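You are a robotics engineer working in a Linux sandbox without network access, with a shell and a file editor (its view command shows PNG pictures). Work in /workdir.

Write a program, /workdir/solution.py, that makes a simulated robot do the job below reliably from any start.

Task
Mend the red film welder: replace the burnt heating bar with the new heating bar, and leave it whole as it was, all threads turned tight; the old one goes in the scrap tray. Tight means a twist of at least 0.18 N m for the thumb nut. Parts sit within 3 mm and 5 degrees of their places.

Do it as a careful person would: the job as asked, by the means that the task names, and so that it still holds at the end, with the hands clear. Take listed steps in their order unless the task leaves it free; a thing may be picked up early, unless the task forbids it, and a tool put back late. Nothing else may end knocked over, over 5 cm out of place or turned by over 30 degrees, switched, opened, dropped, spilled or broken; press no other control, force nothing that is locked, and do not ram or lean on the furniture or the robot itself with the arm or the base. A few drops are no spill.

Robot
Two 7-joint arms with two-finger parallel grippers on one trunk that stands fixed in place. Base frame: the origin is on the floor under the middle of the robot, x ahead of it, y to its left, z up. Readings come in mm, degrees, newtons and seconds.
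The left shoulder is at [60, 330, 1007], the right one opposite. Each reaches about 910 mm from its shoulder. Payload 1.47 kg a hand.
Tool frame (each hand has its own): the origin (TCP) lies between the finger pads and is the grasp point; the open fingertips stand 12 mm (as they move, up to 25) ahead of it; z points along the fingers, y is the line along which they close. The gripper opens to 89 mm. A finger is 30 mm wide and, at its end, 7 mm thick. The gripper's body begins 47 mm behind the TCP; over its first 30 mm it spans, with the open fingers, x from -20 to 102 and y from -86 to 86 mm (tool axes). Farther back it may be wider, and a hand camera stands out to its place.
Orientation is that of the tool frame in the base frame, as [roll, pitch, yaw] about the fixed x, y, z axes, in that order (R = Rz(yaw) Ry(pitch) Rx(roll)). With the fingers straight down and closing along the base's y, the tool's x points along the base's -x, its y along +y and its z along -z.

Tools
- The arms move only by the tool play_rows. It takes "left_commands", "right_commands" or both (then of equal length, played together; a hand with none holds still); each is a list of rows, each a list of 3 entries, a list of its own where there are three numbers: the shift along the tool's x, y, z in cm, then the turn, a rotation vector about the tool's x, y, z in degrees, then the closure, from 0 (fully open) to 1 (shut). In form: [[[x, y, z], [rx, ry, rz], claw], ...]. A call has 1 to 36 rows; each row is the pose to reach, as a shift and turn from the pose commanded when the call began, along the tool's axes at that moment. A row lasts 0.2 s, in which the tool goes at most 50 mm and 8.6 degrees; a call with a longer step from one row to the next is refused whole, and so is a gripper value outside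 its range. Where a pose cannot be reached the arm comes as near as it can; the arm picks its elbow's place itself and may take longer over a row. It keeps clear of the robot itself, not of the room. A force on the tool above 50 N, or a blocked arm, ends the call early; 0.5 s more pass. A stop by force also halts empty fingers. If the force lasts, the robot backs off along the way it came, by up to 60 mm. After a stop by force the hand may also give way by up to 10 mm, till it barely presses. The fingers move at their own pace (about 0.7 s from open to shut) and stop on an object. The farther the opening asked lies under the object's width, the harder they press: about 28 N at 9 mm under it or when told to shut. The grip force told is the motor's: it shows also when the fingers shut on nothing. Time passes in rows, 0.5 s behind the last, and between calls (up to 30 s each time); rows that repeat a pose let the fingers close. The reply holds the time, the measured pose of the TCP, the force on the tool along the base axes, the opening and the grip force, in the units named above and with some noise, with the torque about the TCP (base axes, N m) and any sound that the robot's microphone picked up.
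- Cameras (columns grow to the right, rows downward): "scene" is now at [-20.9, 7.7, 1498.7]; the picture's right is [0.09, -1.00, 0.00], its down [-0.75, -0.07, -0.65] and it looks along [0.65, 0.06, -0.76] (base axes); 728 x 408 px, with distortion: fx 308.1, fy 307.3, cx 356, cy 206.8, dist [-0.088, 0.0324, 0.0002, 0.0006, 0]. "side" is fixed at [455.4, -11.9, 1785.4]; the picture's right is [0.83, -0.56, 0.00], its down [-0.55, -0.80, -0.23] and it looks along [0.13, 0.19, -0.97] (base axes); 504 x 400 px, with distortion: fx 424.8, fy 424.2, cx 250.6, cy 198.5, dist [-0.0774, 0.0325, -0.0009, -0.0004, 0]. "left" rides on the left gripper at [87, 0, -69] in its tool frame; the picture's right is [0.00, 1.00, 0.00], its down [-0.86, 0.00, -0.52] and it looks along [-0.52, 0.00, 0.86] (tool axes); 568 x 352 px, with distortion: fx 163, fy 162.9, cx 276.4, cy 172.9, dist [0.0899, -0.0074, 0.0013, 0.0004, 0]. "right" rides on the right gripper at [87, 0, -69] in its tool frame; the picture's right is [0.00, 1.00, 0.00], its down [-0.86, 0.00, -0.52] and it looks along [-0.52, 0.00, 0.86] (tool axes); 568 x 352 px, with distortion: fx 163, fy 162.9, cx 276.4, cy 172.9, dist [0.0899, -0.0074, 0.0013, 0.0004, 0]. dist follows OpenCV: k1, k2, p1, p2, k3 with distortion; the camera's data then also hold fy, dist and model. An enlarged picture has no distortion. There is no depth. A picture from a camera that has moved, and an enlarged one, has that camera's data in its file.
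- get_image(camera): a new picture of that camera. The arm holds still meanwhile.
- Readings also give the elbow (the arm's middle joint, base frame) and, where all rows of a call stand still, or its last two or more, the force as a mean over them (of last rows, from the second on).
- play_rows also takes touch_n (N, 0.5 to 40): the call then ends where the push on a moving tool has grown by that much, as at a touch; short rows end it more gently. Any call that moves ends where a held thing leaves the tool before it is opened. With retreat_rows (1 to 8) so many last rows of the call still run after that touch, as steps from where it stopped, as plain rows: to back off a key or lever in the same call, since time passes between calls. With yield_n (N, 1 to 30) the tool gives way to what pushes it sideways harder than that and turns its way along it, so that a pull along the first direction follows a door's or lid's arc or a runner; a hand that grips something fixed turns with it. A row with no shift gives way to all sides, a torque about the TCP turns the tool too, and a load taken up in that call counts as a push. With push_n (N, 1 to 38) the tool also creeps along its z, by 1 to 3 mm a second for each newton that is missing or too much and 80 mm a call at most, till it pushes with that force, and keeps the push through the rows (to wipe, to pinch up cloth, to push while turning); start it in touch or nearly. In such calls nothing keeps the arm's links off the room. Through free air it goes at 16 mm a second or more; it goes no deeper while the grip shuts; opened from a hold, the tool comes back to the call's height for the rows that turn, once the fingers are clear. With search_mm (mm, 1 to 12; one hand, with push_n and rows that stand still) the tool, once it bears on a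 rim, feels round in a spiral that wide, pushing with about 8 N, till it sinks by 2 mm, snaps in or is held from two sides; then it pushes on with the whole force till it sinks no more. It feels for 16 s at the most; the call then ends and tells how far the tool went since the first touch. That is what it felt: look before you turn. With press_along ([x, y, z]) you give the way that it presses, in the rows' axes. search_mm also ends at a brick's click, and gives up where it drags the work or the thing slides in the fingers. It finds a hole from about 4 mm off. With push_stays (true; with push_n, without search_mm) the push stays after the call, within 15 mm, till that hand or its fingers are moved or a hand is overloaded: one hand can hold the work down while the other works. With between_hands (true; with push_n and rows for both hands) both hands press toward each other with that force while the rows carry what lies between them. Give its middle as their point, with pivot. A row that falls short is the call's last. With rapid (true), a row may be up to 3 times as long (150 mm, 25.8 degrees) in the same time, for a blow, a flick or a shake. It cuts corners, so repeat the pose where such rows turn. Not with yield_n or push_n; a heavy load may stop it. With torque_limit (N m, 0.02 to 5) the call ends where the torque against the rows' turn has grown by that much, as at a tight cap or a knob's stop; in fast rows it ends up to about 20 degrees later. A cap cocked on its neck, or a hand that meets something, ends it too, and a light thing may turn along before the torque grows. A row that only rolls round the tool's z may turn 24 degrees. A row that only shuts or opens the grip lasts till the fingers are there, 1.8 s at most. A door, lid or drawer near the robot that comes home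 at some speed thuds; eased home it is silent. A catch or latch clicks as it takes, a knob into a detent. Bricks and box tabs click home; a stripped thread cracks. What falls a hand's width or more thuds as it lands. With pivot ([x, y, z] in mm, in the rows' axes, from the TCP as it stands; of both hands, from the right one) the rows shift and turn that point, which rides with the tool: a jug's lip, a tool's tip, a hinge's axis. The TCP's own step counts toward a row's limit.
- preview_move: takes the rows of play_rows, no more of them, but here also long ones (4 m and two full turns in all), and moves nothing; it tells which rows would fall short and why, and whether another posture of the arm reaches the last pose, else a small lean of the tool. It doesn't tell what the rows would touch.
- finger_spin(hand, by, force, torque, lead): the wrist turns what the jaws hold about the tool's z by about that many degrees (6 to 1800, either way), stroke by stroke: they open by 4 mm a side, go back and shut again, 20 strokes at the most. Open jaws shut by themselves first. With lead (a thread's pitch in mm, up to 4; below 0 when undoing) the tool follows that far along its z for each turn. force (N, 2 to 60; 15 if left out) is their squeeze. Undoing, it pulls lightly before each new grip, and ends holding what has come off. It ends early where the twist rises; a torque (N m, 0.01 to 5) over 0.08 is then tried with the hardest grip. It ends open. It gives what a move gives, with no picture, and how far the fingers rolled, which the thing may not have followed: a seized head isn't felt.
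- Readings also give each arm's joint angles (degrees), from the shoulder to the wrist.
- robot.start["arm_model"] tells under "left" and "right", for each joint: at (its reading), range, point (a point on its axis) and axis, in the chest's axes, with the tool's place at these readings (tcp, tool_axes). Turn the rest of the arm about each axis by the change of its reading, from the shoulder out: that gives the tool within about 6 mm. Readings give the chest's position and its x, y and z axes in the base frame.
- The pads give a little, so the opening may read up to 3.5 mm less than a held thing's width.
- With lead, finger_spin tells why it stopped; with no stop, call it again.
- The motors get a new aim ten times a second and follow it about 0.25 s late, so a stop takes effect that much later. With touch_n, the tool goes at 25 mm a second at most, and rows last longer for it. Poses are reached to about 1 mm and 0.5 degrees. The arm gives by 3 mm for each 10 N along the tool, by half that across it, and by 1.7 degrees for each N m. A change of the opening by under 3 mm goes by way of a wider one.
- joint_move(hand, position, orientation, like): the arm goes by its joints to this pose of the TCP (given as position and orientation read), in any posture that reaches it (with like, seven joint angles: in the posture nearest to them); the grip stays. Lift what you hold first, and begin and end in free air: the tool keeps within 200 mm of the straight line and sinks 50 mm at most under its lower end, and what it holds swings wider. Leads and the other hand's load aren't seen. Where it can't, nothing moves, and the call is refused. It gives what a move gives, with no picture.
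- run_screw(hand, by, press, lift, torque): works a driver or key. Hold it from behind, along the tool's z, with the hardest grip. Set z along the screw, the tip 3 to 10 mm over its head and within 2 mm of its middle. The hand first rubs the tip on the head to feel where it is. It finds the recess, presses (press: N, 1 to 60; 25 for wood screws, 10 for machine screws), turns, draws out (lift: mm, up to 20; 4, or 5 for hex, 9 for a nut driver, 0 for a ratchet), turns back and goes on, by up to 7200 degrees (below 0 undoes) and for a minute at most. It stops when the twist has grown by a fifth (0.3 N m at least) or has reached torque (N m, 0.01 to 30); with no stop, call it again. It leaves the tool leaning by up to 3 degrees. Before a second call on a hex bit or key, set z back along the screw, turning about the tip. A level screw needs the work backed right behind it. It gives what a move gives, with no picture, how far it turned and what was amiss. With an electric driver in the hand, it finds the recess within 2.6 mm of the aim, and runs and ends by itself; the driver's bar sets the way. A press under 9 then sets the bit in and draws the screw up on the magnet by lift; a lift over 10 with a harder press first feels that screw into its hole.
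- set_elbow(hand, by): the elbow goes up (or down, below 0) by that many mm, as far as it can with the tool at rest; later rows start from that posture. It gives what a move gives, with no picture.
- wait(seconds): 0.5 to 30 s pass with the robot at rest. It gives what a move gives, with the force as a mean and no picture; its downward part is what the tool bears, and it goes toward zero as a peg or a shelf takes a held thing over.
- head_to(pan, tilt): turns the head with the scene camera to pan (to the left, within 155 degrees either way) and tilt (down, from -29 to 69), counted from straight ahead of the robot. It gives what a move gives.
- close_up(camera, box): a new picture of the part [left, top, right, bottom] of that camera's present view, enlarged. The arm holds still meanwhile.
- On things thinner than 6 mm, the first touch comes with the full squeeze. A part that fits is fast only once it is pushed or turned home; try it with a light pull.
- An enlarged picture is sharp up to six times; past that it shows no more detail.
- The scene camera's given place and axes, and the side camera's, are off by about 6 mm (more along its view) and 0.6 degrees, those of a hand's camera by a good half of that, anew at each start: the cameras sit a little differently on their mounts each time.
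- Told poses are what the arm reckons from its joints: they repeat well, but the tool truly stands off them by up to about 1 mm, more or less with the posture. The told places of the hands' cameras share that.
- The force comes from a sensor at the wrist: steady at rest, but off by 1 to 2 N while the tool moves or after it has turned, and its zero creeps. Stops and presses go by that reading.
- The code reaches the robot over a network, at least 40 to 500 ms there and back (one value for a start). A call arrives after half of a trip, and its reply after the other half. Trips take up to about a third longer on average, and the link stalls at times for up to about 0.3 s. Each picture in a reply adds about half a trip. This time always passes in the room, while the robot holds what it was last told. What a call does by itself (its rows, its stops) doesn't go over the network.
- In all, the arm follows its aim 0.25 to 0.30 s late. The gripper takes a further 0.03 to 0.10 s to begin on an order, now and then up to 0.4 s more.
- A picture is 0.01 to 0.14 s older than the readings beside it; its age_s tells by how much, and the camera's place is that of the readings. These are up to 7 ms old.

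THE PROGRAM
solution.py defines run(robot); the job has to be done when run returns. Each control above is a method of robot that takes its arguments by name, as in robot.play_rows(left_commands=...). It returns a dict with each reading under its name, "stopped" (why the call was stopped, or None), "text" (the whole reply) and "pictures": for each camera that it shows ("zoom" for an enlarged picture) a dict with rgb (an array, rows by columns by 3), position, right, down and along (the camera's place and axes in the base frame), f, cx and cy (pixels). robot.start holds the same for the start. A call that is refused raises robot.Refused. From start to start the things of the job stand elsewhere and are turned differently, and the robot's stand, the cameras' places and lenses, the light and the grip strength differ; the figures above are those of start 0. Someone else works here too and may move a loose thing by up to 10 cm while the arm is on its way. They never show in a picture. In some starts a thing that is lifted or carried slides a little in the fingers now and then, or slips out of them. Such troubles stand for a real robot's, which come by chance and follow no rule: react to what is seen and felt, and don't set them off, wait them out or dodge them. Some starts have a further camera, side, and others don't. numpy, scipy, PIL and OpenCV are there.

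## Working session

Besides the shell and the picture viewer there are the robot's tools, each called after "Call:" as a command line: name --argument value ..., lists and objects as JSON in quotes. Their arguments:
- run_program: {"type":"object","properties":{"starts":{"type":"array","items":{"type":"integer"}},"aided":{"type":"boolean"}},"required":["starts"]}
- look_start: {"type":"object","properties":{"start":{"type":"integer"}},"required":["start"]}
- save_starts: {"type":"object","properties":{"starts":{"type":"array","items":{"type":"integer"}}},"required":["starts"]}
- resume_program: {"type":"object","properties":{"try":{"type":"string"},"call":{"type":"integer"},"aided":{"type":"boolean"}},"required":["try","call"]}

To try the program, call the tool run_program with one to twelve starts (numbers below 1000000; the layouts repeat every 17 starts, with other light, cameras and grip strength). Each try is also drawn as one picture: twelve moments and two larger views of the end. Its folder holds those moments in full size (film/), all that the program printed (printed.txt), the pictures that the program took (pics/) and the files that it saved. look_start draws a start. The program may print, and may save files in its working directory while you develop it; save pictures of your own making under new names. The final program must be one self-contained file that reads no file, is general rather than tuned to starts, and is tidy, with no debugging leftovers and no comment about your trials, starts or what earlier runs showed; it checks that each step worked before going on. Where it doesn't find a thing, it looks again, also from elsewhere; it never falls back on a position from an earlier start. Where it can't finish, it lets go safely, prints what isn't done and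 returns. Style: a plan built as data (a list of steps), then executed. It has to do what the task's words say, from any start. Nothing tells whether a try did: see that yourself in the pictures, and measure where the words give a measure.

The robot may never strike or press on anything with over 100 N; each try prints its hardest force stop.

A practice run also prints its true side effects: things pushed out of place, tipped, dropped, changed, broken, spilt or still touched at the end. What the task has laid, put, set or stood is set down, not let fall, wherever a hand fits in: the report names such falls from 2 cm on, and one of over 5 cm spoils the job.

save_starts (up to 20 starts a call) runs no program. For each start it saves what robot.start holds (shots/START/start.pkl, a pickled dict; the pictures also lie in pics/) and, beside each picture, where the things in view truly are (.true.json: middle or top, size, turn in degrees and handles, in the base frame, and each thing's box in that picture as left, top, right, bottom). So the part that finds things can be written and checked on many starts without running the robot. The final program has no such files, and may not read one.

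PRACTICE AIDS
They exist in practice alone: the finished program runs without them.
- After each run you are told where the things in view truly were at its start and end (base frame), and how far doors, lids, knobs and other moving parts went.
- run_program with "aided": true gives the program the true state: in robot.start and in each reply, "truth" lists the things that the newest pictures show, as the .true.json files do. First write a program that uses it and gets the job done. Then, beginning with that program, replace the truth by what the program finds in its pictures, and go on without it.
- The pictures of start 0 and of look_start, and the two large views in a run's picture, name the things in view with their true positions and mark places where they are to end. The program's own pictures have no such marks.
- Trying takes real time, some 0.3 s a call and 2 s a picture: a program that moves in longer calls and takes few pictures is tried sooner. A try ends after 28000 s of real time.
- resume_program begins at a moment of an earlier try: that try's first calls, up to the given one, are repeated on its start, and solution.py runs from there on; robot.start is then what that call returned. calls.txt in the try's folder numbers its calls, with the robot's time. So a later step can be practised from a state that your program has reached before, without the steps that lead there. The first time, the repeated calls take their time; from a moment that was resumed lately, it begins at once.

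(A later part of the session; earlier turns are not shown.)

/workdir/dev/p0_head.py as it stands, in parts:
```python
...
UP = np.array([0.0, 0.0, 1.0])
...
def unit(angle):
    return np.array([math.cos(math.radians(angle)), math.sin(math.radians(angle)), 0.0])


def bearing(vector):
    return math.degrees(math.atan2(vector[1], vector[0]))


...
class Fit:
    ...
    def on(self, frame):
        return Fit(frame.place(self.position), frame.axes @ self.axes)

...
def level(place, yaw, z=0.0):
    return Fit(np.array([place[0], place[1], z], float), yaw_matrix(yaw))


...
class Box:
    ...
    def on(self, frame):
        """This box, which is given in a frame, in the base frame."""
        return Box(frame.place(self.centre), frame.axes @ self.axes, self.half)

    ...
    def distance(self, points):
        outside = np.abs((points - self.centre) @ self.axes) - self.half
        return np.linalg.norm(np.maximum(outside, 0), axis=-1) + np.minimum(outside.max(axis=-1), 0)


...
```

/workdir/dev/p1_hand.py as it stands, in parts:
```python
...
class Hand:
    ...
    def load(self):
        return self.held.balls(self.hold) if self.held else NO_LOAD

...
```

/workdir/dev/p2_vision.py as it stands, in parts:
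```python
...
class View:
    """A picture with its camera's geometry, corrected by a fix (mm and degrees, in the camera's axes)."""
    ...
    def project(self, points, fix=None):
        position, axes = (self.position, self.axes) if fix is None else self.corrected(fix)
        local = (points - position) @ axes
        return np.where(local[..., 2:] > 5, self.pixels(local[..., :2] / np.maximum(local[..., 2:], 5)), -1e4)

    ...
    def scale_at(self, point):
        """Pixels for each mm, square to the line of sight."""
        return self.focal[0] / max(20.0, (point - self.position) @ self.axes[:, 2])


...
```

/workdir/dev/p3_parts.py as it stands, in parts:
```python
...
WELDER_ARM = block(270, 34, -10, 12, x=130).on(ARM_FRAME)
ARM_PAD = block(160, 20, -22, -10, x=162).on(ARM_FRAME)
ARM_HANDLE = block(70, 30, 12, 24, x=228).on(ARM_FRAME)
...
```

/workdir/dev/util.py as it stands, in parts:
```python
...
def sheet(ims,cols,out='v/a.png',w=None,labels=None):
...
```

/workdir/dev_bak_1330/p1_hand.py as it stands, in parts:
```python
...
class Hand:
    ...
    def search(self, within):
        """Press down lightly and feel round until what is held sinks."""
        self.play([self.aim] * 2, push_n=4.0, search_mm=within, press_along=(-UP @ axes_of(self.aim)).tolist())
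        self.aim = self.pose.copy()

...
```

View /workdir/v/a.png

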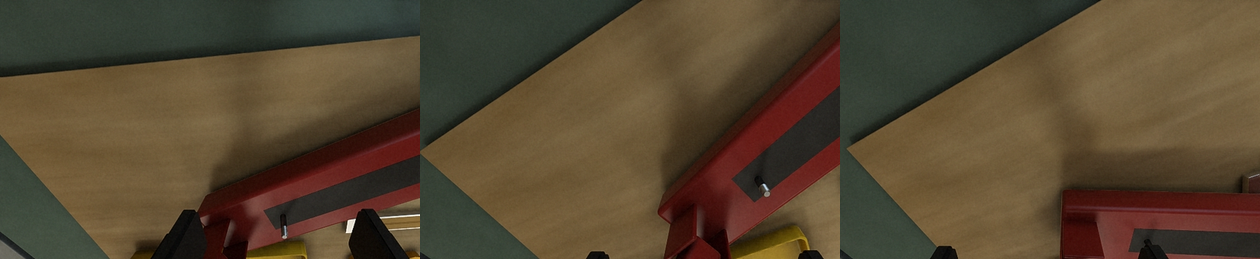

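```bash
cd /workdir && cat > dev/fk.py <<'E'
from dev.lib import *
from scipy.spatial.transform import Rotation
def fk(start,name,joints):
    m=start['arm_model'][name];P=np.array(m['point'],float);A=np.array(m['axis'],float);tcp=np.array(m['tcp'],float);T=np.array(m['tool_axes'],float).T
    for k in range(7):
        R=Rotation.from_rotvec(A[k]/np.linalg.norm(A[k])*(joints[k]-m['at'][k]),degrees=True).as_matrix();c=P[k].copy()
        P[k:]=c+(P[k:]-c)@R.T;A[k:]=A[k:]@R.T;tcp=c+R@(tcp-c);T=R@T
    C=np.array(start['chest axes']);o=np.array(start['chest position'])
    return o+P@C,A@C,o+tcp@C
E
./py <<'E'
from dev.fk import *
load('p0_head','p2_vision','p1_hand','p3_parts','p4_bench')
ims=[]
for n in (0,1,2,3,4,5,6,7):
    s=pickle.load(open(f'shots/{n}/start.pkl','rb'))
    if 'side' not in s['pictures']: continue
    for cam in ('side','scene'):
        v=View(s['pictures'][cam]);k=2;im=cv2.resize(v.rgb,None,fx=k,fy=k,interpolation=cv2.INTER_CUBIC)
        for h in ('left','right'):
            P,A,tcp=fk(s,h,s[h+'_joint angles'])
            d=(P[3]-P[5])/np.linalg.norm(P[3]-P[5]);z=A[6]
            for c,r in [(P[5]+t*d,r) for t,r in ((0,55),(80,58),(160,68))]+[(tcp+z*t,r) for t,r in ((-160,48),(-205,52),(-250,56))]:
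                p=v.project(c[None])[0];cv2.circle(im,tuple(map(int,p*k)),int(r*v.scale_at(c)*k),(255,0,0),1)
            for q in (P[5]+A[5]*100,): cv2.line(im,tuple(map(int,v.project(P[5][None])[0]*k)),tuple(map(int,v.project(q[None])[0]*k)),(0,160,0),2)
        ims.append(im if cam=='side' else im[:800,220:1228])
    if n==0: print(P.round(),tcp.round())
    if len(ims)>=2: break
sheet(ims,2,w=800)
E
```

```text
[[  60. -330. 1007.]
 [  60. -330. 1007.]
 [  46. -441. 1278.]
 [  90. -415. 1291.]
 [ 375. -211. 1278.]
 [ 375. -211. 1278.]
 [ 434. -162. 1181.]] [ 434. -162. 1031.]
```

View /workdir/v/a.png

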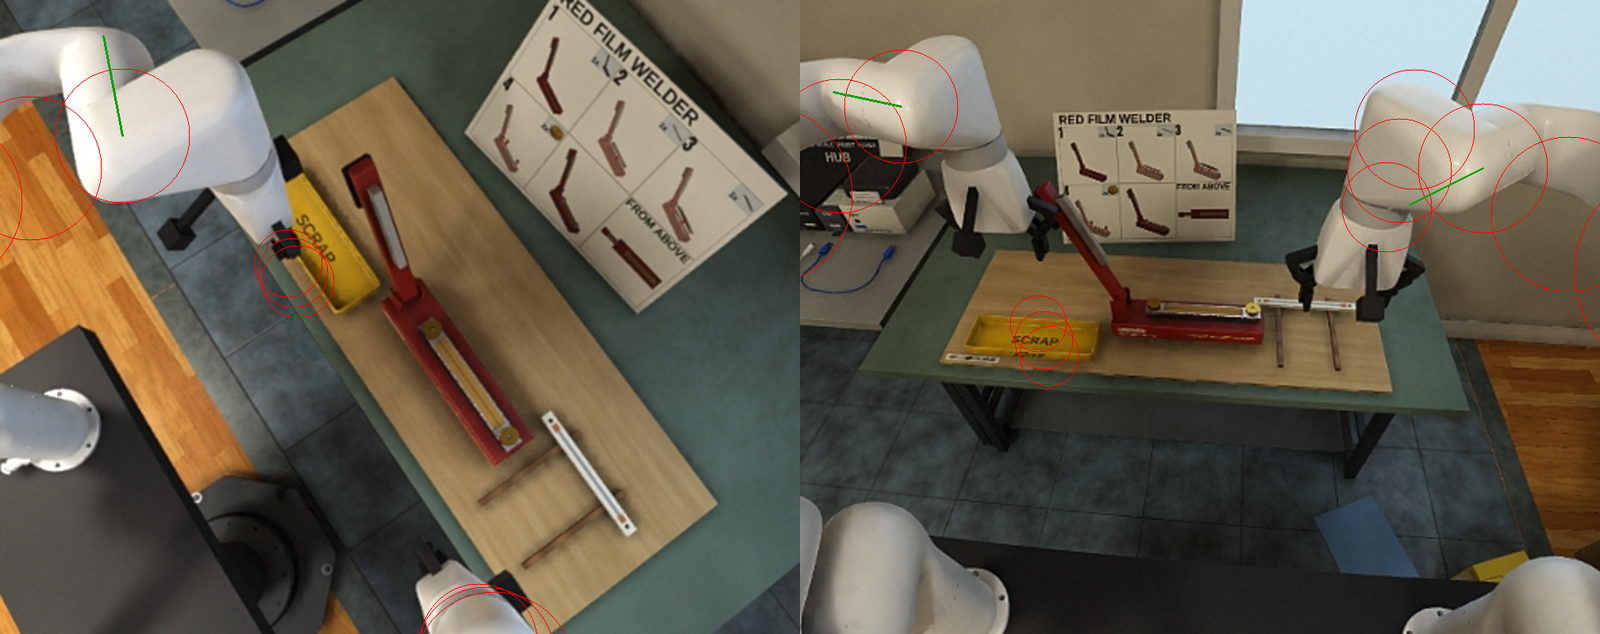

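```bash
cd /workdir && cat >> dev/fk.py <<'E'
import re,ast
def calls(run):
    out=[];w=None
    for l in open(f'runs/{run}/trace.txt'):
        if 'truth red film welder' in l:
            m=re.search(r'(\[.*\]) (\S+)',l);w=(ast.literal_eval(m[1]),float(m[2]))
        m=re.search(r' c(\d+) ([lr]) n\d+ (\{.*\})? ?(\[[^\]]*\]) (\[[^\]]*\]) g([\d.]+).* J (\[.*\])',l)
        if m: out.append((int(m[1]),'left' if m[2]=='l' else 'right',np.array(ast.literal_eval(m[4])),ast.literal_eval(m[5]),float(m[6]),ast.literal_eval(m[7]),w))
    return out
E
./py <<'E'
from dev.fk import *
load('p0_head','p2_vision','p1_hand','p3_parts','p4_bench')
s=pickle.load(open('shots/0/start.pkl','rb'))
D=[]
for run in sorted(glob.glob('runs/028_*')):
    for c,h,p,o,g,J,w in calls(run[5:]):
        if p[2]>1000 or abs(abs(o[0])-180)>50: continue
        P,A,tcp=fk(s,h,J);S,W=P[1],P[5];E=P[3];ax=(W-S)/np.linalg.norm(W-S);e=E-S;e-=ax*(e@ax);up=UP-ax*ax[2];up/=np.linalg.norm(up);out=np.cross(up,ax)*(1 if h=='left' else -1)
        D.append((h=='left',np.degrees(np.arctan2(e@out,e@up)),np.linalg.norm(W-S),bearing(W-S)*(1 if h=='left' else -1),np.linalg.norm(tcp-p),*J))
D=np.array(D);pickle.dump(D,open('/tmp/sw.pkl','wb'));print(len(D),'fk err',np.percentile(D[:,4],[50,95]))
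for left in (1,0):
  for lo,hi in ((0,450),(450,520),(520,580),(580,620),(620,700)):
    for a,b in ((-90,-15),(-15,10),(10,90)):
        m=(D[:,0]==left)&(D[:,2]>=lo)&(D[:,2]<hi)&(D[:,3]>=a)&(D[:,3]<b)
        if m.sum()>5: print(left,lo,a,m.sum(),np.percentile(D[m,1],[1,10,50,90,99]).round())
ims=[]
for n in range(17):
    s=pickle.load(open(f'shots/{n}/start.pkl','rb'))
    if 'side' not in s['pictures']: continue
    v=View(s['pictures']['side']);k=1;im=v.rgb.copy()
    for h,sd in (('left',1),('right',-1)):
        P,A,tcp=fk(s,h,s[h+'_joint angles']);d=(P[3]-P[5])/np.linalg.norm(P[3]-P[5])
        for t,a,r in ((0,0,55),(0,75,52),(70,65,48),(140,40,50),(210,10,58)):
            c=P[5]+t*d+a*sd*A[5];p=v.project(c[None])[0];cv2.circle(im,tuple(map(int,p*k)),int(r*v.scale_at(c)*k),(255,0,0),1)
    ims.append(im)
sheet(ims[:8],4,w=400)
E
```

```text
3836 fk err [ 5.21 10.13]
1 0 -90 78 [-44. -18.   1.  24.  36.]
1 0 -15 506 [-36. -14.  16.  26.  42.]
1 0 10 197 [-17.  -8.  18.  36.  57.]
1 450 -90 165 [-34. -28. -10.   4.  17.]
1 450 -15 194 [-40. -34. -14.  25.  41.]
1 450 10 45 [-29. -18.  27.  56.  58.]
1 520 -90 196 [-34. -27. -17.   3.  17.]
1 520 -15 46 [-35. -27. -11.  33.  41.]
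1 520 10 15 [-28. -26. -25.  31.  42.]
1 580 -90 577 [-44. -30. -14.   7.  19.]
1 580 -15 511 [-47. -34. -16.   7.  18.]
1 580 10 25 [-48. -47. -35.  -6.  -5.]
1 620 -90 571 [-49. -37. -14.   8.  30.]
1 620 -15 65 [-37. -34. -17.   2.   5.]
0 0 -90 19 [-2. -1.  1.  6. 13.]
0 0 -15 100 [-4. -2.  0.  0.  2.]
0 0 10 123 [-8. -3.  0.  3.  9.]
0 450 -90 31 [-19.  -7.   5.  15.  18.]
0 450 -15 38 [-21. -19.   1.  31.  32.]
0 520 -90 56 [-36. -27.   4.  25.  26.]
0 520 -15 59 [-26. -23.  -2.  17.  35.]
0 580 -90 85 [-39. -37.  -7.  16.  29.]
0 580 -15 116 [-44. -42. -11.  14.  22.]
0 620 -90 14 [-31. -20.   2.  27.  27.]
```

View /workdir/v/a.png

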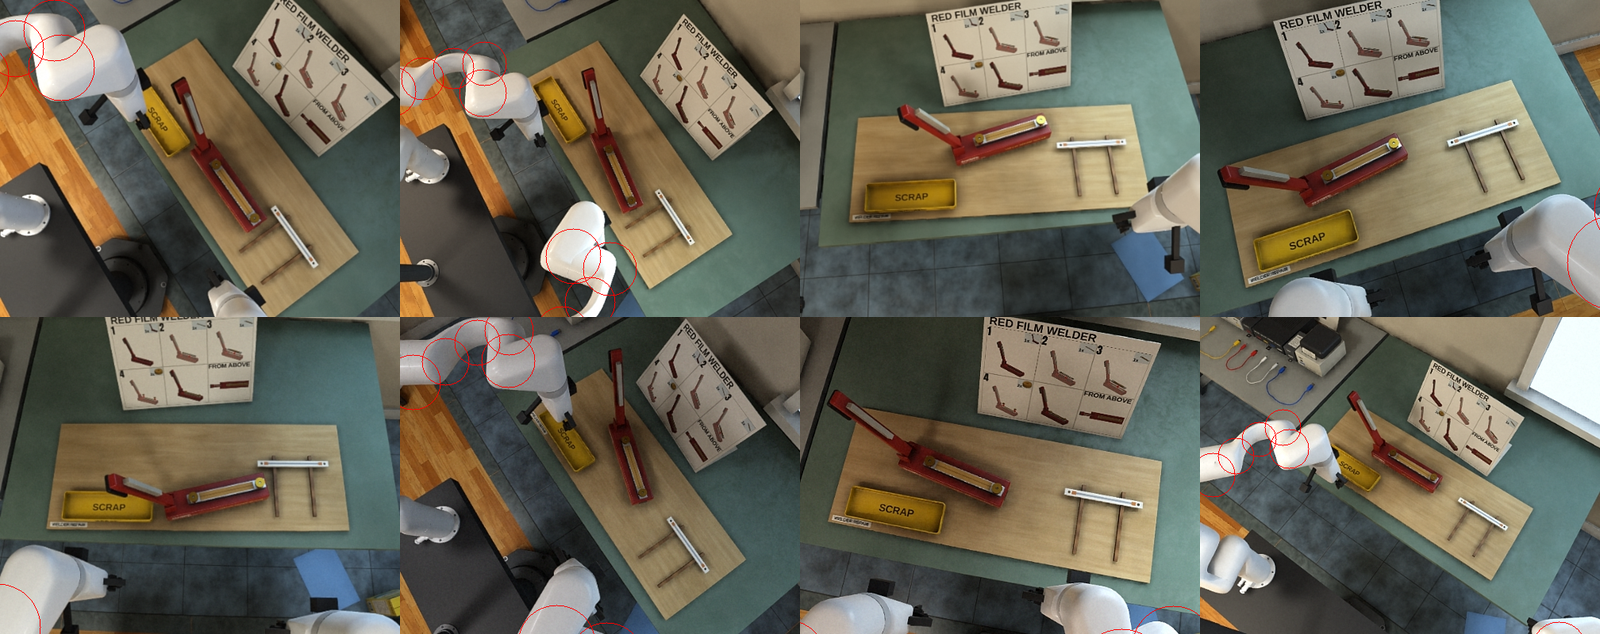

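```bash
cd /workdir && ./py <<'E'
from dev.fk import *
load('p0_head','p2_vision','p1_hand','p3_parts','p4_bench')
s=pickle.load(open('shots/0/start.pkl','rb'))
for run in sorted(glob.glob('runs/028_*')):
    R=[]
    for c,h,p,o,g,J,w in calls(run[5:]):
        if w is None: continue
        P,A,tcp=fk(s,h,J);P=P+p-tcp;sd=1 if h=='left' else -1;d=(P[3]-P[5])/np.linalg.norm(P[3]-P[5])
        W=level(np.array(w[0])+30*unit(w[1]),w[1]);boxes=[b.on(W) for b in (WELDER_ARM,ARM_PAD,ARM_HANDLE)]
        cl=[min(b.distance(P[5]+t*d+a*sd*A[5]) for b in boxes)-r for t,a,r in ((0,0,55),(0,60,48),(70,55,45),(140,30,48),(210,0,58))]
        R.append((round(min(cl)),int(np.argmin(cl)),c,p.round().astype(int).tolist()))
    R.sort();print(run[-2:],R[:4])
E
grep -h "truth film welder arm\|truth red film" runs/028_start45/trace.txt | cut -c1-90 | uniq -f1 | head -20
```

```text
36 [(17, 1, 660, [725, 234, 832]), (19, 1, 658, [725, 235, 832]), (22, 1, 17, [758, 295, 890]), (23, 1, 657, [725, 235, 840])]
37 [(30, 1, 17, [735, 310, 890]), (44, 1, 107, [709, 250, 829]), (46, 1, 100, [709, 250, 828]), (46, 1, 103, [709, 250, 829])]
38 [(83, 0, 65, [686, -61, 826]), (83, 0, 66, [686, -61, 826]), (85, 0, 70, [686, -62, 828]), (85, 0, 84, [686, -61, 830])]
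40 [(65, 1, 78, [735, 298, 829]), (66, 1, 72, [735, 298, 828]), (66, 1, 80, [734, 298, 829]), (66, 1, 82, [734, 297, 830])]
41 [(34, 1, 387, [715, 197, 833]), (35, 1, 389, [715, 196, 833]), (38, 1, 383, [715, 197, 841]), (38, 1, 385, [714, 196, 841])]
42 [(32, 1, 84, [726, 247, 833]), (33, 1, 68, [726, 247, 828]), (33, 1, 76, [725, 247, 830]), (34, 1, 88, [726, 247, 832])]
43 [(64, 0, 293, [700, -368, 769]), (64, 0, 294, [700, -368, 769]), (65, 0, 292, [700, -368, 773]), (68, 0, 291, [700, -367, 799])]
44 [(7, 1, 124, [703, 191, 827]), (7, 1, 125, [703, 191, 827]), (7, 1, 131, [703, 192, 829]), (9, 1, 279, [742, 287, 885])]
45 [(34, 1, 310, [736, 124, 815]), (34, 1, 313, [736, 124, 815]), (36, 1, 113, [739, 216, 828]), (38, 1, 112, [739, 216, 827])]
47 [(60, 0, 293, [702, 570, 804]), (62, 0, 298, [703, 569, 798]), (62, 0, 299, [702, 569, 807]), (63, 0, 295, [703, 569, 806])]
49 [(25, 1, 17, [758, 290, 889]), (39, 1, 95, [707, 222, 825]), (39, 1, 96, [708, 222, 826]), (39, 1, 98, [708, 222, 826])]
50 [(32, 1, 332, [718, 221, 833]), (33, 1, 334, [718, 220, 833]), (36, 1, 331, [718, 221, 841]), (39, 1, 105, [719, 221, 829])]
    0.0           truth red film welder [735.0, 152.0, 785.0] -93.0 0
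  246.2           truth red film welder [735.0, 151.0, 785.0] -93.0 0
  249.3           truth red film welder [735.0, 152.0, 785.0] -93.0 0
  261.0           truth red film welder [735.0, 151.0, 785.0] -93.0 0
  822.0           truth red film welder [735.0, 152.0, 785.0] -93.0 0
  856.8           truth red film welder [733.0, 151.0, 785.0] -94.0 0
  861.1           truth red film welder [732.0, 152.0, 785.0] -94.0 0
```

```bash
cd /workdir && awk '$1>828 && $1<858' runs/028_start45/trace.txt | grep -v "#[0-9]* find\|measure_l\|search_part\|sightings\|sight_w" | sed 's/  */ /g; s/ T \[[^]]*\]//; s/Fit//g; s/ t0.0 s0.00\/0.00//g' | cut -c1-185 | head -30
```

```text
 828.1 c353 l n6 [619.9, 53.4, 808.8] [-179.9, -10.2, -43.3] g60.5/0 F [-0.1, 0.4, -0.1] J [35, 35, -11, 100, 15, 37, -28]
 828.1 < locate_part -> True 
 828.1 > take [left, outer thumb nut, [621.4 51.6 770.47 -42.1 10. 0. ], 44]
 829.7 c355 l n2 [620.8, 52.7, 810.5] [179.8, -9.8, -42.2] g44.5/0 F [0.1, 0.3, 0.2] J [35, 35, -11, 99, 15, 38, -27]
 832.3 c356 l n9 {'touch_n': 6.0} [620.5, 52.6, 770.0] [-179.9, -10.0, -42.3] g44.5/0 F [0.1, -0.1, 0.2] J [34, 39, -10, 99, 16, 33, -28]
 833.6 c357 l n2 [620.5, 52.7, 770.2] [-179.9, -10.1, -42.3] g27.2/28 F [0.2, 0.12, 0.18] J [34, 39, -10, 100, 16, 33, -28]
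 833.6 > lift [left, outer thumb nut, ([-1.24 0. 15.04] y15.2 t170.0 s0.00/0.00)]
 836.0 c358 l n8 [620.8, 52.3, 801.9] [-179.9, -10.0, -42.3] g27.2/28 F [0.1, 0.0, -0.4] J [35, 36, -10, 99, 15, 37, -26]
 836.0 truth thumb nut [621.0, 52.0, 779.0] -56.0 0
 836.9 c359 l n1 [620.8, 52.2, 810.5] [-179.9, -10.1, -42.3] g27.2/28 F [0.1, 0.1, -0.6] J [35, 35, -11, 99, 14, 38, -26]
 836.9 truth thumb nut [621.0, 52.0, 787.0] -56.0 0
 836.9 < pick -> True 
 836.9 < fetch -> left 
 836.9 > locate_welder [left, [outer thumb nut], [728.01 26.54 858.02 -18.11 10. 0. ]]
 838.7 c360 l n5 [707.7, 33.2, 883.3] [180.0, -10.3, -18.3] g27.2/28 F [-0.2, 0.1, -0.5] J [35, 48, -17, 66, 14, 58, 0]
 838.7 truth thumb nut [709.0, 33.0, 860.0] -32.0 0
 838.7 truth thumb nut [709.0, 33.0, 859.0] -32.0 0
 838.7 > measure_held [left]
 838.7 HELD outer change [ 0.1 -0.2 -0.8] t0.0 err [ 1.1 -0.3 1.1] tilt 0.1/0
 841.5 c363 l n3 [727.4, 25.3, 856.2] [180.0, -9.9, -18.3] g27.2/28 F [0.0, 0.3, -0.6] J [33, 56, -16, 56, 14, 60, 1]
 841.5 truth thumb nut [728.0, 25.0, 833.0] -32.0 0
 843.0 c364 l n4 [727.4, 25.6, 843.3] [180.0, -9.9, -18.3] g27.2/28 F [0.2, -0.2, -0.1] J [33, 56, -16, 57, 14, 59, 1]
 843.0 truth thumb nut [728.0, 26.0, 820.0] -32.0 0
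 843.0 > slide_on [left, [728.29 25.28 835.81 -18.11 10. 0. ]]
 845.1 c365 l n11 {'touch_n': 3.0} [727.4, 26.1, 839.5] [-179.9, -9.8, -18.3] g27.2/28 F [-0.2, 0.3, -0.8] STOP stopped in row 7 (left hand): the force on the tool changed by as much J 
 845.1 truth thumb nut [728.0, 26.0, 816.0] -32.0 0
 856.8 c366 l n2 {'push_n': 4.0, 'press_along': [-0.1702094991660323, 0.0017198603572036834, 0.9854063976218136], 'search_mm': 2.5} [724.5, 26.9, 836.1] [179.7, -10.7, -18.8] g27.2/28 F
 856.8 truth red film welder [733.0, 151.0, 785.0] -94.0 0
 856.8 truth new heating bar [732.0, 122.0, 788.0] -94.0 0
 856.8 truth bar cover [732.0, 121.0, 796.0] -94.0 0
```

```bash
cd /workdir; wc -l dev/p*.py; cat build.sh; cat dev/p0_head.py
```

```text
   165 dev/p0_head.py
   284 dev/p1_hand.py
   539 dev/p2_vision.py
   242 dev/p3_parts.py
   345 dev/p4_bench.py
   781 dev/p5_job.py
   177 dev/p9_debug.py
  2533 total
#!/bin/sh
cd /workdir && cat dev/p0_head.py dev/p1_hand.py dev/p2_vision.py dev/p3_parts.py dev/p4_bench.py dev/p5_job.py "$@" > solution.py && python3 -m py_compile solution.py && wc -l solution.py
"""Mend the film welder: take off nuts and cover, swap the heating bar, put everything back.

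Units are mm, degrees and newtons, in the robot's base frame. A tool pose is the array
[x, y, z, heading, lean, roll]: at lean = roll = 0 the fingers point straight down and the hand's
camera stands out toward the heading. Lean turns the tool about the line along which it closes.
"""
import contextlib
import itertools
import math
from dataclasses import dataclass, replace

import cv2
import numpy as np
from scipy import ndimage, optimize, sparse
from scipy.sparse import csgraph
from scipy.spatial.transform import Rotation

UP = np.array([0.0, 0.0, 1.0])
FLAT = np.array([1.0, 1.0, 0.0])


class Trouble(Exception):
    """A step did not work out."""


class NoView(Trouble):
    """A hand cannot bring its camera to where it would see a thing."""


# ---------------------------------------------------------------- geometry

def unit(angle):
    return np.array([math.cos(math.radians(angle)), math.sin(math.radians(angle)), 0.0])


def bearing(vector):
    return math.degrees(math.atan2(vector[1], vector[0]))


def wrap(angle, period=360.0):
    return (angle + period / 2) % period - period / 2


def flat_distance(a, b):
    return math.hypot(a[0] - b[0], a[1] - b[1])


def yaw_matrix(angle):
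    return np.column_stack([unit(angle), unit(angle + 90), UP])


def axes_of(poses):
    """The tool's axes (as columns) at one pose or at many."""
    angles = np.asarray(poses)[..., 3:6]
    return Rotation.from_euler('ZYX', angles * [1, -1, 1] + [0, 0, 180], degrees=True).as_matrix()


def pose_from(position, axes, near_heading):
    """The pose for a position and axes, or the poses for many."""
    heading, lean, roll = Rotation.from_matrix(axes).as_euler('ZYX', degrees=True).T
    angles = np.stack([near_heading + wrap(heading - near_heading), -lean, wrap(roll - 180)], axis=-1)
    return np.concatenate([position, angles], axis=-1)


def pose_with(point_in_tool, place, heading, lean=0.0, roll=0.0):
    """The pose of this orientation that brings a point of the tool to a place."""
    pose = np.array([0.0, 0.0, 0.0, heading, lean, roll])
    pose[:3] = place - axes_of(pose) @ point_in_tool
    return pose


def raised(pose, by):
    return pose + np.array([0, 0, by, 0, 0, 0])


def at_height(pose, z):
    return raised(pose, z - pose[2])


def backed(poses, by):
    """Drawn back along the tool."""
    return np.concatenate([poses[..., :3] - by * axes_of(poses)[..., 2], poses[..., 3:]], axis=-1)


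def upright_behind(poses):
    """With the fingers down, some way behind: from there the arm turns to a level pose with its elbow up."""
    return backed(poses, 120.0) * [1, 1, 1, 1, 0, 0]


def between(start, end, step, turn):
    """Poses on the line from start (left out) to end, at most step mm and turn degrees apart."""
    change, lean = end - start, math.radians(max(abs(start[4]), abs(end[4])))
    angle = math.sqrt(change[3:] @ change[3:] + 2 * abs(change[3] * change[5]) * math.sin(lean))
    count = max(1, math.ceil(max(np.linalg.norm(change[:3]) / step, angle / turn) - 1e-6))
    return [start + change * k / count for k in range(1, count + 1)]


@dataclass
class Fit:
    """Where a thing is, and how well the picture agreed (support) on how much of it (seen)."""
    position: np.ndarray
    axes: np.ndarray
    support: float = 0.0
    seen: float = 0.0

    @property
    def yaw(self):
        return bearing(self.axes[:, 0])

    @property
    def tilt(self):
        return math.degrees(math.acos(np.clip(self.axes[2, 2], -1, 1)))

    def place(self, points):
        return self.position + np.asarray(points, float) @ self.axes.T

    def local(self, points):
        return (points - self.position) @ self.axes

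    def moved(self, by):
        """Shifted along (mm) and turned about (degrees) its own axes."""
        return Fit(self.place(by[:3]), self.axes @ Rotation.from_rotvec(by[3:], degrees=True).as_matrix())

    def on(self, frame):
        return Fit(frame.place(self.position), frame.axes @ self.axes)

    def within(self, frame):
        return Fit(frame.local(self.position), frame.axes.T @ self.axes)


ORIGIN = Fit(np.zeros(3), np.eye(3))


def level(place, yaw, z=0.0):
    return Fit(np.array([place[0], place[1], z], float), yaw_matrix(yaw))


def frame_of(pose):
    return Fit(pose[:3], axes_of(pose))


@dataclass
class Box:
    centre: np.ndarray
    axes: np.ndarray
    half: np.ndarray

    def on(self, frame):
        """This box, which is given in a frame, in the base frame."""
        return Box(frame.place(self.centre), frame.axes @ self.axes, self.half)

    @property
    def top(self):
        return self.centre[2] + np.abs(self.axes[2]) @ self.half

    def corners(self, scale=1.0):
        return self.centre + (np.array(list(itertools.product((-scale, scale), repeat=3))) * self.half) @ self.axes.T

    def distance(self, points):
        outside = np.abs((points - self.centre) @ self.axes) - self.half
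        return np.linalg.norm(np.maximum(outside, 0), axis=-1) + np.minimum(outside.max(axis=-1), 0)


def block(length, width, bottom, top, x=0.0, y=0.0):
    return Box(np.array([x, y, (bottom + top) / 2]), np.eye(3), np.array([length, width, top - bottom]) / 2)
```

```bash
cd /workdir; cat dev/p1_hand.py
```

```text
# ---------------------------------------------------------------- the arms

FULL_GAP = 89.0
TIP = 25.0
FINGER_HALF_WIDTH = 15.0
NO_LOAD = np.zeros((0, 4))
ROWS_PER_CALL = 36
WRIST_TURN = 140.0
FAR = 60.0


def closure(gap):
    return float(np.clip(1 - gap / FULL_GAP, 0, 1))


class Hand:
    """One arm: its readings, its reach, its bulk and its moves."""

    def __init__(self, robot, name):
        self.robot, self.name = robot, name
        self.side = 1 if name == 'left' else -1
        self._measure_links(robot.start)
        turned = self.side * robot.start[name + '_joint angles'][6]
        self.pose = np.array([0, 0, 0, turned + self.azimuth(robot.start[name + '_position']), 0, 0])
        self.mounts, self.offset = [], np.zeros(3)
        self.read(robot.start)
        self.aim = self.pose.copy()
        self.opening = self.gap
        self.rest = np.array([300.0, 480.0 * self.side, 1060.0, -90.0 * self.side, 0.0, 0.0])
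        self.held, self.hold, self.rest_joints = None, None, None
        self.lens = robot.get_image(camera=name)['pictures'][name]
        self.learn_mount(View(self.lens))
        self.camera_fix, self.calibrated = np.zeros(6), False

    def _measure_links(self, start):
        model = start['arm_model'][self.name]
        points, tool_z = np.array(model['point']), np.array(model['tool_axes'][2])
        self.shoulder = np.array(start['chest position']) + points[1] @ np.array(start['chest axes'])
        self.upper_arm = np.linalg.norm(points[3] - points[1])
        self.forearm = np.linalg.norm(points[5] - points[3])
        wrist = points[5] - np.array(model['tcp'])
        self.wrist_back = -wrist @ tool_z
        self.wrist_aside = np.linalg.norm(wrist + self.wrist_back * tool_z)

    def azimuth(self, places):
        out = np.asarray(places)[..., :2] - self.shoulder[:2]
        return np.degrees(np.arctan2(out[..., 1], out[..., 0]))

    def read(self, reply):
        name = self.name
        axes = Rotation.from_euler('xyz', reply[name + '_orientation'], degrees=True).as_matrix()
        self.told = Fit(np.array(reply[name + '_position']), axes)
        self.pose = pose_from(self.told.position + self.offset, axes, self.pose[3])
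        self.gap, self.reply = reply[name + '_finger_gap'], reply

    @property
    def frame(self):
        return frame_of(self.pose)

    @property
    def twist(self):
        """The torque on the tool about the upright, counterclockwise."""
        return self.reply[self.name + '_ft_torque'][2]

    @property
    def load(self):
        return self.held.balls(self.hold) if self.held else NO_LOAD

    def poses_for(self, holds, fits):
        """The poses that bring a thing, which lies at a hold in the tool's frame, to a fit; for many of either."""
        axes = np.array([fit.axes for fit in fits]) @ np.array([hold.axes.T for hold in holds])
        positions = np.array([fit.position for fit in fits]) - (axes @ np.array([hold.position for hold in holds])[..., None])[..., 0]
        return pose_from(positions, axes, self.azimuth(positions))

    # The hand's camera.

    def learn_mount(self, view):
        """The told places of tool and camera differ by the camera's place on the hand and by a small steady offset."""
        self.mounts.append((self.told.axes, view.told_position - self.told.position, self.told.axes.T @ view.told_axes))
        tools, aparts, turns = zip(*self.mounts)
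        rows = np.vstack([np.hstack([tool, np.eye(3)]) for tool in tools] + [0.2 * np.eye(6)[3:]])
        best = np.linalg.lstsq(rows, np.append(aparts, np.zeros(3)), rcond=None)[0]
        self.aim[:3] += best[3:] - self.offset
        self.eye, self.offset = Fit(best[:3], Rotation.from_matrix(turns).mean().as_matrix()), best[3:]

    def view_from(self, frame):
        """The geometry of a picture taken with the tool in this frame."""
        eye = self.eye.on(frame)
        return View({**self.lens, 'position': eye.position, **dict(zip(('right', 'down', 'along'), eye.axes.T))})

    def mask(self, view, frame, gap, load=True):
        for piece in hand_hulls(gap):
            view.hide(frame.place(piece))
        if load and self.held:
            view.hide(self.held.box.on(self.hold.on(frame)).corners(1.08))
        return view

    def look(self, points=None, at_load=False):
        """A picture; with points, a close-up of them. The arm creeps after a move, so its pose is taken anew."""
        if points is None:
            picture = self.robot.get_image(camera=self.name)['pictures'][self.name]
        else:
            box = self.view_from(self.frame).box_round(points)
            picture = self.robot.close_up(camera=self.name, box=box)['pictures']['zoom']
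        view = View(picture, self.camera_fix)
        self.learn_mount(view)
        frame = ORIGIN.within(self.eye).on(Fit(view.told_position, view.told_axes))
        self.pose = pose_from(frame.position, frame.axes, self.pose[3])
        return self.mask(view, frame, self.gap, not at_load)

    def sees(self, poses, points, gap):
        """At which of the poses the camera has all the points in view, past the fingers and their load."""
        view = self.mask(self.view_from(ORIGIN), ORIGIN, gap)
        view.free = cv2.erode(view.free, np.ones((9, 9)))
        pixels = view.project(np.einsum('nmi,nij->nmj', points - poses[:, None, :3], axes_of(poses)))
        inside = np.all(np.abs(pixels - view.middle) < view.middle * [0.75, 0.85], axis=-1)
        return np.all(inside & view.shows(pixels), axis=1)

    # What the arm can reach and what room it takes.

    def wrists(self, poses):
        along = axes_of(poses)[:, :, 2]
        flange = poses[:, :3] - self.wrist_back * along
        inward = self.shoulder - flange
        inward -= along * np.sum(inward * along, axis=1, keepdims=True)
        return flange + self.wrist_aside * inward / np.linalg.norm(inward, axis=1, keepdims=True)

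    def spare_reach(self, poses):
        """How many mm are left to the stretched arm; below 0 where a pose is out of range."""
        poses = np.atleast_2d(poses)
        spare = self.upper_arm + self.forearm - np.linalg.norm(self.wrists(poses) - self.shoulder, axis=1)
        out = np.linalg.norm(poses[:, :2] - self.shoulder[:2], axis=1)
        cramped = (np.abs(poses[:, 3] - self.azimuth(poses)) > WRIST_TURN) | (out < 240) | (poses[:, 0] < 200)
        return np.where(cramped, -100.0, spare)

    @staticmethod
    def finger_balls(gap):
        y = gap / 2
        return np.array([(x, s * (y + out), z, radius) for s in (-1, 1) for x, out, z, radius in (
            (-10, 4, TIP - 5, 5), (0, 4, TIP - 5, 5), (10, 4, TIP - 5, 5), (-8, 8, 4, 9), (8, 8, 4, 9),
            (0, 14, -18, 17), (0, 28, -45, 18))])

    BODY_BALLS = np.array([(0, -32, -72, 30), (0, 32, -72, 30), (0, 0, -72, 28), (0, -22, -110, 42),
                           (0, 22, -110, 42), (0, 0, -160, 48), (0, 0, -205, 52), (0, 0, -250, 56),
                           (87, 0, -72, 24), (65, 0, -112, 18)], float)

    @staticmethod
    def corners(poses, gap):
        """The points (pose, point, xyz) of fingertips, body and camera that may be the first to meet a floor."""
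        tips = [(x, gap / 2 + 7, TIP) for x in (-FINGER_HALF_WIDTH, FINGER_HALF_WIDTH)]
        local = [(x, side * y, z) for side in (-1, 1) for x, y, z in tips + [(-30, 70, -45), (112, 25, -55)]]
        return poses[:, None, :3] + np.einsum('nij,mj->nmi', axes_of(poses), local)

    def balls(self, poses, gap, load):
        """Centres (pose, ball, xyz) and radii of balls that stand for hand, load, wrist and forearm."""
        local = np.vstack([self.finger_balls(gap), self.BODY_BALLS, load])
        centres = poses[:, None, :3] + np.einsum('nij,mj->nmi', axes_of(poses), local[:, :3])
        wrists = self.wrists(poses)
        inward = self.shoulder - wrists
        span = np.linalg.norm(inward, axis=1, keepdims=True)
        cosine = np.clip((self.forearm ** 2 + span ** 2 - self.upper_arm ** 2) / (2 * self.forearm * span), -1, 1)
        to_elbow = cosine * inward / span + 0.7 * np.sqrt(1 - cosine ** 2) * UP
        arm = wrists[:, None] + np.array([0, 80, 160])[:, None] * to_elbow[:, None]
        return np.concatenate([centres, arm], axis=1), np.append(local[:, 3], [55, 58, 68])

    def clearance(self, poses, boxes, gap=None, load=None):
        poses = np.atleast_2d(poses)
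        centres, radii = self.balls(poses, self.gap if gap is None else gap, self.load if load is None else load)
        room = np.full(len(poses), FAR)
        for box in boxes:
            low = (centres[..., 2] - radii).min(axis=0, initial=np.inf) < box.top + FAR
            if low.any():
                room = np.minimum(room, (box.distance(centres[:, low]) - radii[low]).min(axis=1))
        return room

    # Moves.

    def rows(self, poses, gaps):
        start = axes_of(self.aim)
        turns = Rotation.from_matrix(start.T @ axes_of(poses)).as_rotvec(degrees=True)
        shifts = (np.array(poses)[:, :3] - self.aim[:3]) @ start / 10
        return [[shift.tolist(), turn.tolist(), closure(gap)] for shift, turn, gap in zip(shifts, turns, gaps)]

    def took(self, reply, poses, gaps):
        """Take in the reply to some rows, and keep track of the pose that is now commanded."""
        path = np.array([self.aim] + list(poses))
        turned = self.side * reply[self.name + '_joint angles'][6] + self.azimuth(reply[self.name + '_position'])
        self.pose[3] = np.clip(turned, path[:, 3].min(), path[:, 3].max()) if reply['stopped'] else path[-1, 3]
        self.read(reply)
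        self.opening = gaps[-1]
        error = np.abs(self.pose - path[-1])
        self.aim = self.pose.copy() if reply['stopped'] or error.max() > 4 else path[-1].copy()
        return reply['stopped']

    def play(self, poses, gaps=None, **options):
        """Run through the poses, one a row. Returns why the move was stopped, if it was."""
        gaps = [self.opening] * len(poses) if gaps is None else gaps
        for first in range(0, len(poses), ROWS_PER_CALL):
            part = poses[first:first + ROWS_PER_CALL], gaps[first:first + ROWS_PER_CALL]
            reply = self.robot.play_rows(**{self.name + '_commands': self.rows(*part)}, **options)
            if self.took(reply, *part):
                return reply['stopped']
        return None

    def move(self, *waypoints, gap=None, step=45.0, turn=8.3, rest=0, **options):
        poses, last = [], self.aim
        for waypoint in waypoints:
            poses += between(last, waypoint, step, turn)
            last = waypoint
        poses += [last] * rest
        return self.play(poses, [self.opening if gap is None else gap] * len(poses), **options)

    def set_gap(self, gap, rest=1):
        return self.move(self.aim, gap=gap, rest=rest)

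    def glide(self, *waypoints, **options):
        """A move through free air. Where it ends tells more closely which pose is commanded."""
        stopped = self.move(*waypoints, rest=1, **options)
        self.aim = (self.aim + self.pose) / 2
        return stopped

    def settle(self, target, within=0.5):
        """In free air: aim anew until place and heading are those of the target."""
        for _ in range(3):
            if max(flat_distance(self.pose, target), abs(self.pose[3] - target[3])) > within:
                self.glide(target)

    def unwind(self):
        """At the rest pose: bring the joints back to the posture that they first had there."""
        joints = self.reply[self.name + '_joint angles']
        self.rest_joints = self.rest_joints or joints
        if np.abs(np.subtract(joints, self.rest_joints))[[1, 4, 5]].max() > 35:
            reply = self.robot.joint_move(hand=self.name, position=self.rest[:3].tolist(),
                                          orientation=[180.0, 0.0, self.rest[3]], like=self.rest_joints)
            self.took(reply, [self.rest], [self.opening])
            self.aim = self.pose.copy()

    def press(self, poses, **options):
        """Run through the poses while pressing down lightly."""
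        self.play(poses, push_n=4.0, press_along=(-UP @ axes_of(self.aim)).tolist(), **options)
        self.aim = self.pose.copy()

    def route(self, goal, boxes, height, gap):
        """Waypoints to the goal: straight, or else at the travel height and round whatever stands up that high."""
        def free(start, end):
            poses = np.array([start] + between(start, end, 12, 6))
            spare, clear = self.spare_reach(poses), self.clearance(poses, boxes, gap)
            return spare.min() >= min(4, spare[0] - 1, spare[-1] - 1) and clear.min() >= min(22, clear[0] - 2, clear[-1] - 2)

        if free(self.aim, goal):
            return [goal]
        first, last = (at_height(pose, max(pose[2], height)) for pose in (self.aim, goal))
        way, rest = [first], [last] if free(first, last) else self.detour(first, last, boxes, gap)
        while rest:
            farthest = next((k for k in range(len(rest) - 1, 0, -1) if free(way[-1], rest[k])), 0)
            way, rest = way + [rest[farthest]], rest[farthest + 1:]
        way = [self.aim] + way + [goal]
        return [end for start, end in zip(way, way[1:]) if np.abs(end - start).max() > 0.01]

    def detour(self, first, last, boxes, gap):
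        """The cheapest chain of poses through a lattice that is laid beside the straight line."""
        line, count = np.array([first] + between(first, last, 20, 10)), 22
        aside = np.moveaxis(np.mgrid[-count:count + 1, -count:count + 1], 0, -1) * 22.0
        lattice = line[:, None, None] + np.pad(aside, ((0, 0), (0, 0), (0, 4)))
        poses, cells = lattice.reshape(-1, 6), np.arange(lattice[..., 0].size).reshape(lattice.shape[:3])
        start, end = cells[0, count, count], cells[-1, count, count]
        spare, room = self.spare_reach(poses), np.zeros(len(poses))
        usable = spare >= min(4, spare[start], spare[end])
        room[usable] = self.clearance(poses[usable], [box for box in boxes if box.top > first[2] - 150], gap)
        usable &= room >= min(12, room[start], room[end])
        padded = np.pad(cells, 1, mode='edge')
        nearby = np.lib.stride_tricks.sliding_window_view(padded, (3, 3, 3)).reshape(-1, 27)
        froms, tos = np.nonzero(usable[:, None] & usable[nearby])
        froms, tos = np.unique(np.column_stack([froms, nearby[froms, tos]]), axis=0).T
        costs = (np.linalg.norm(poses[tos] - poses[froms], axis=1) + 1) * (1 + np.maximum(0, 45 - room[tos]) / 6)
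        graph = sparse.csr_matrix((costs, (froms, tos)), shape=(len(poses), len(poses)))
        came_from, chain = csgraph.dijkstra(graph, indices=start, return_predecessors=True)[1], [end]
        while came_from[chain[0]] != start:
            if came_from[chain[0]] < 0:
                raise Trouble(f'the {self.name} hand has no free way')
            chain.insert(0, came_from[chain[0]])
        return list(poses[chain])
```

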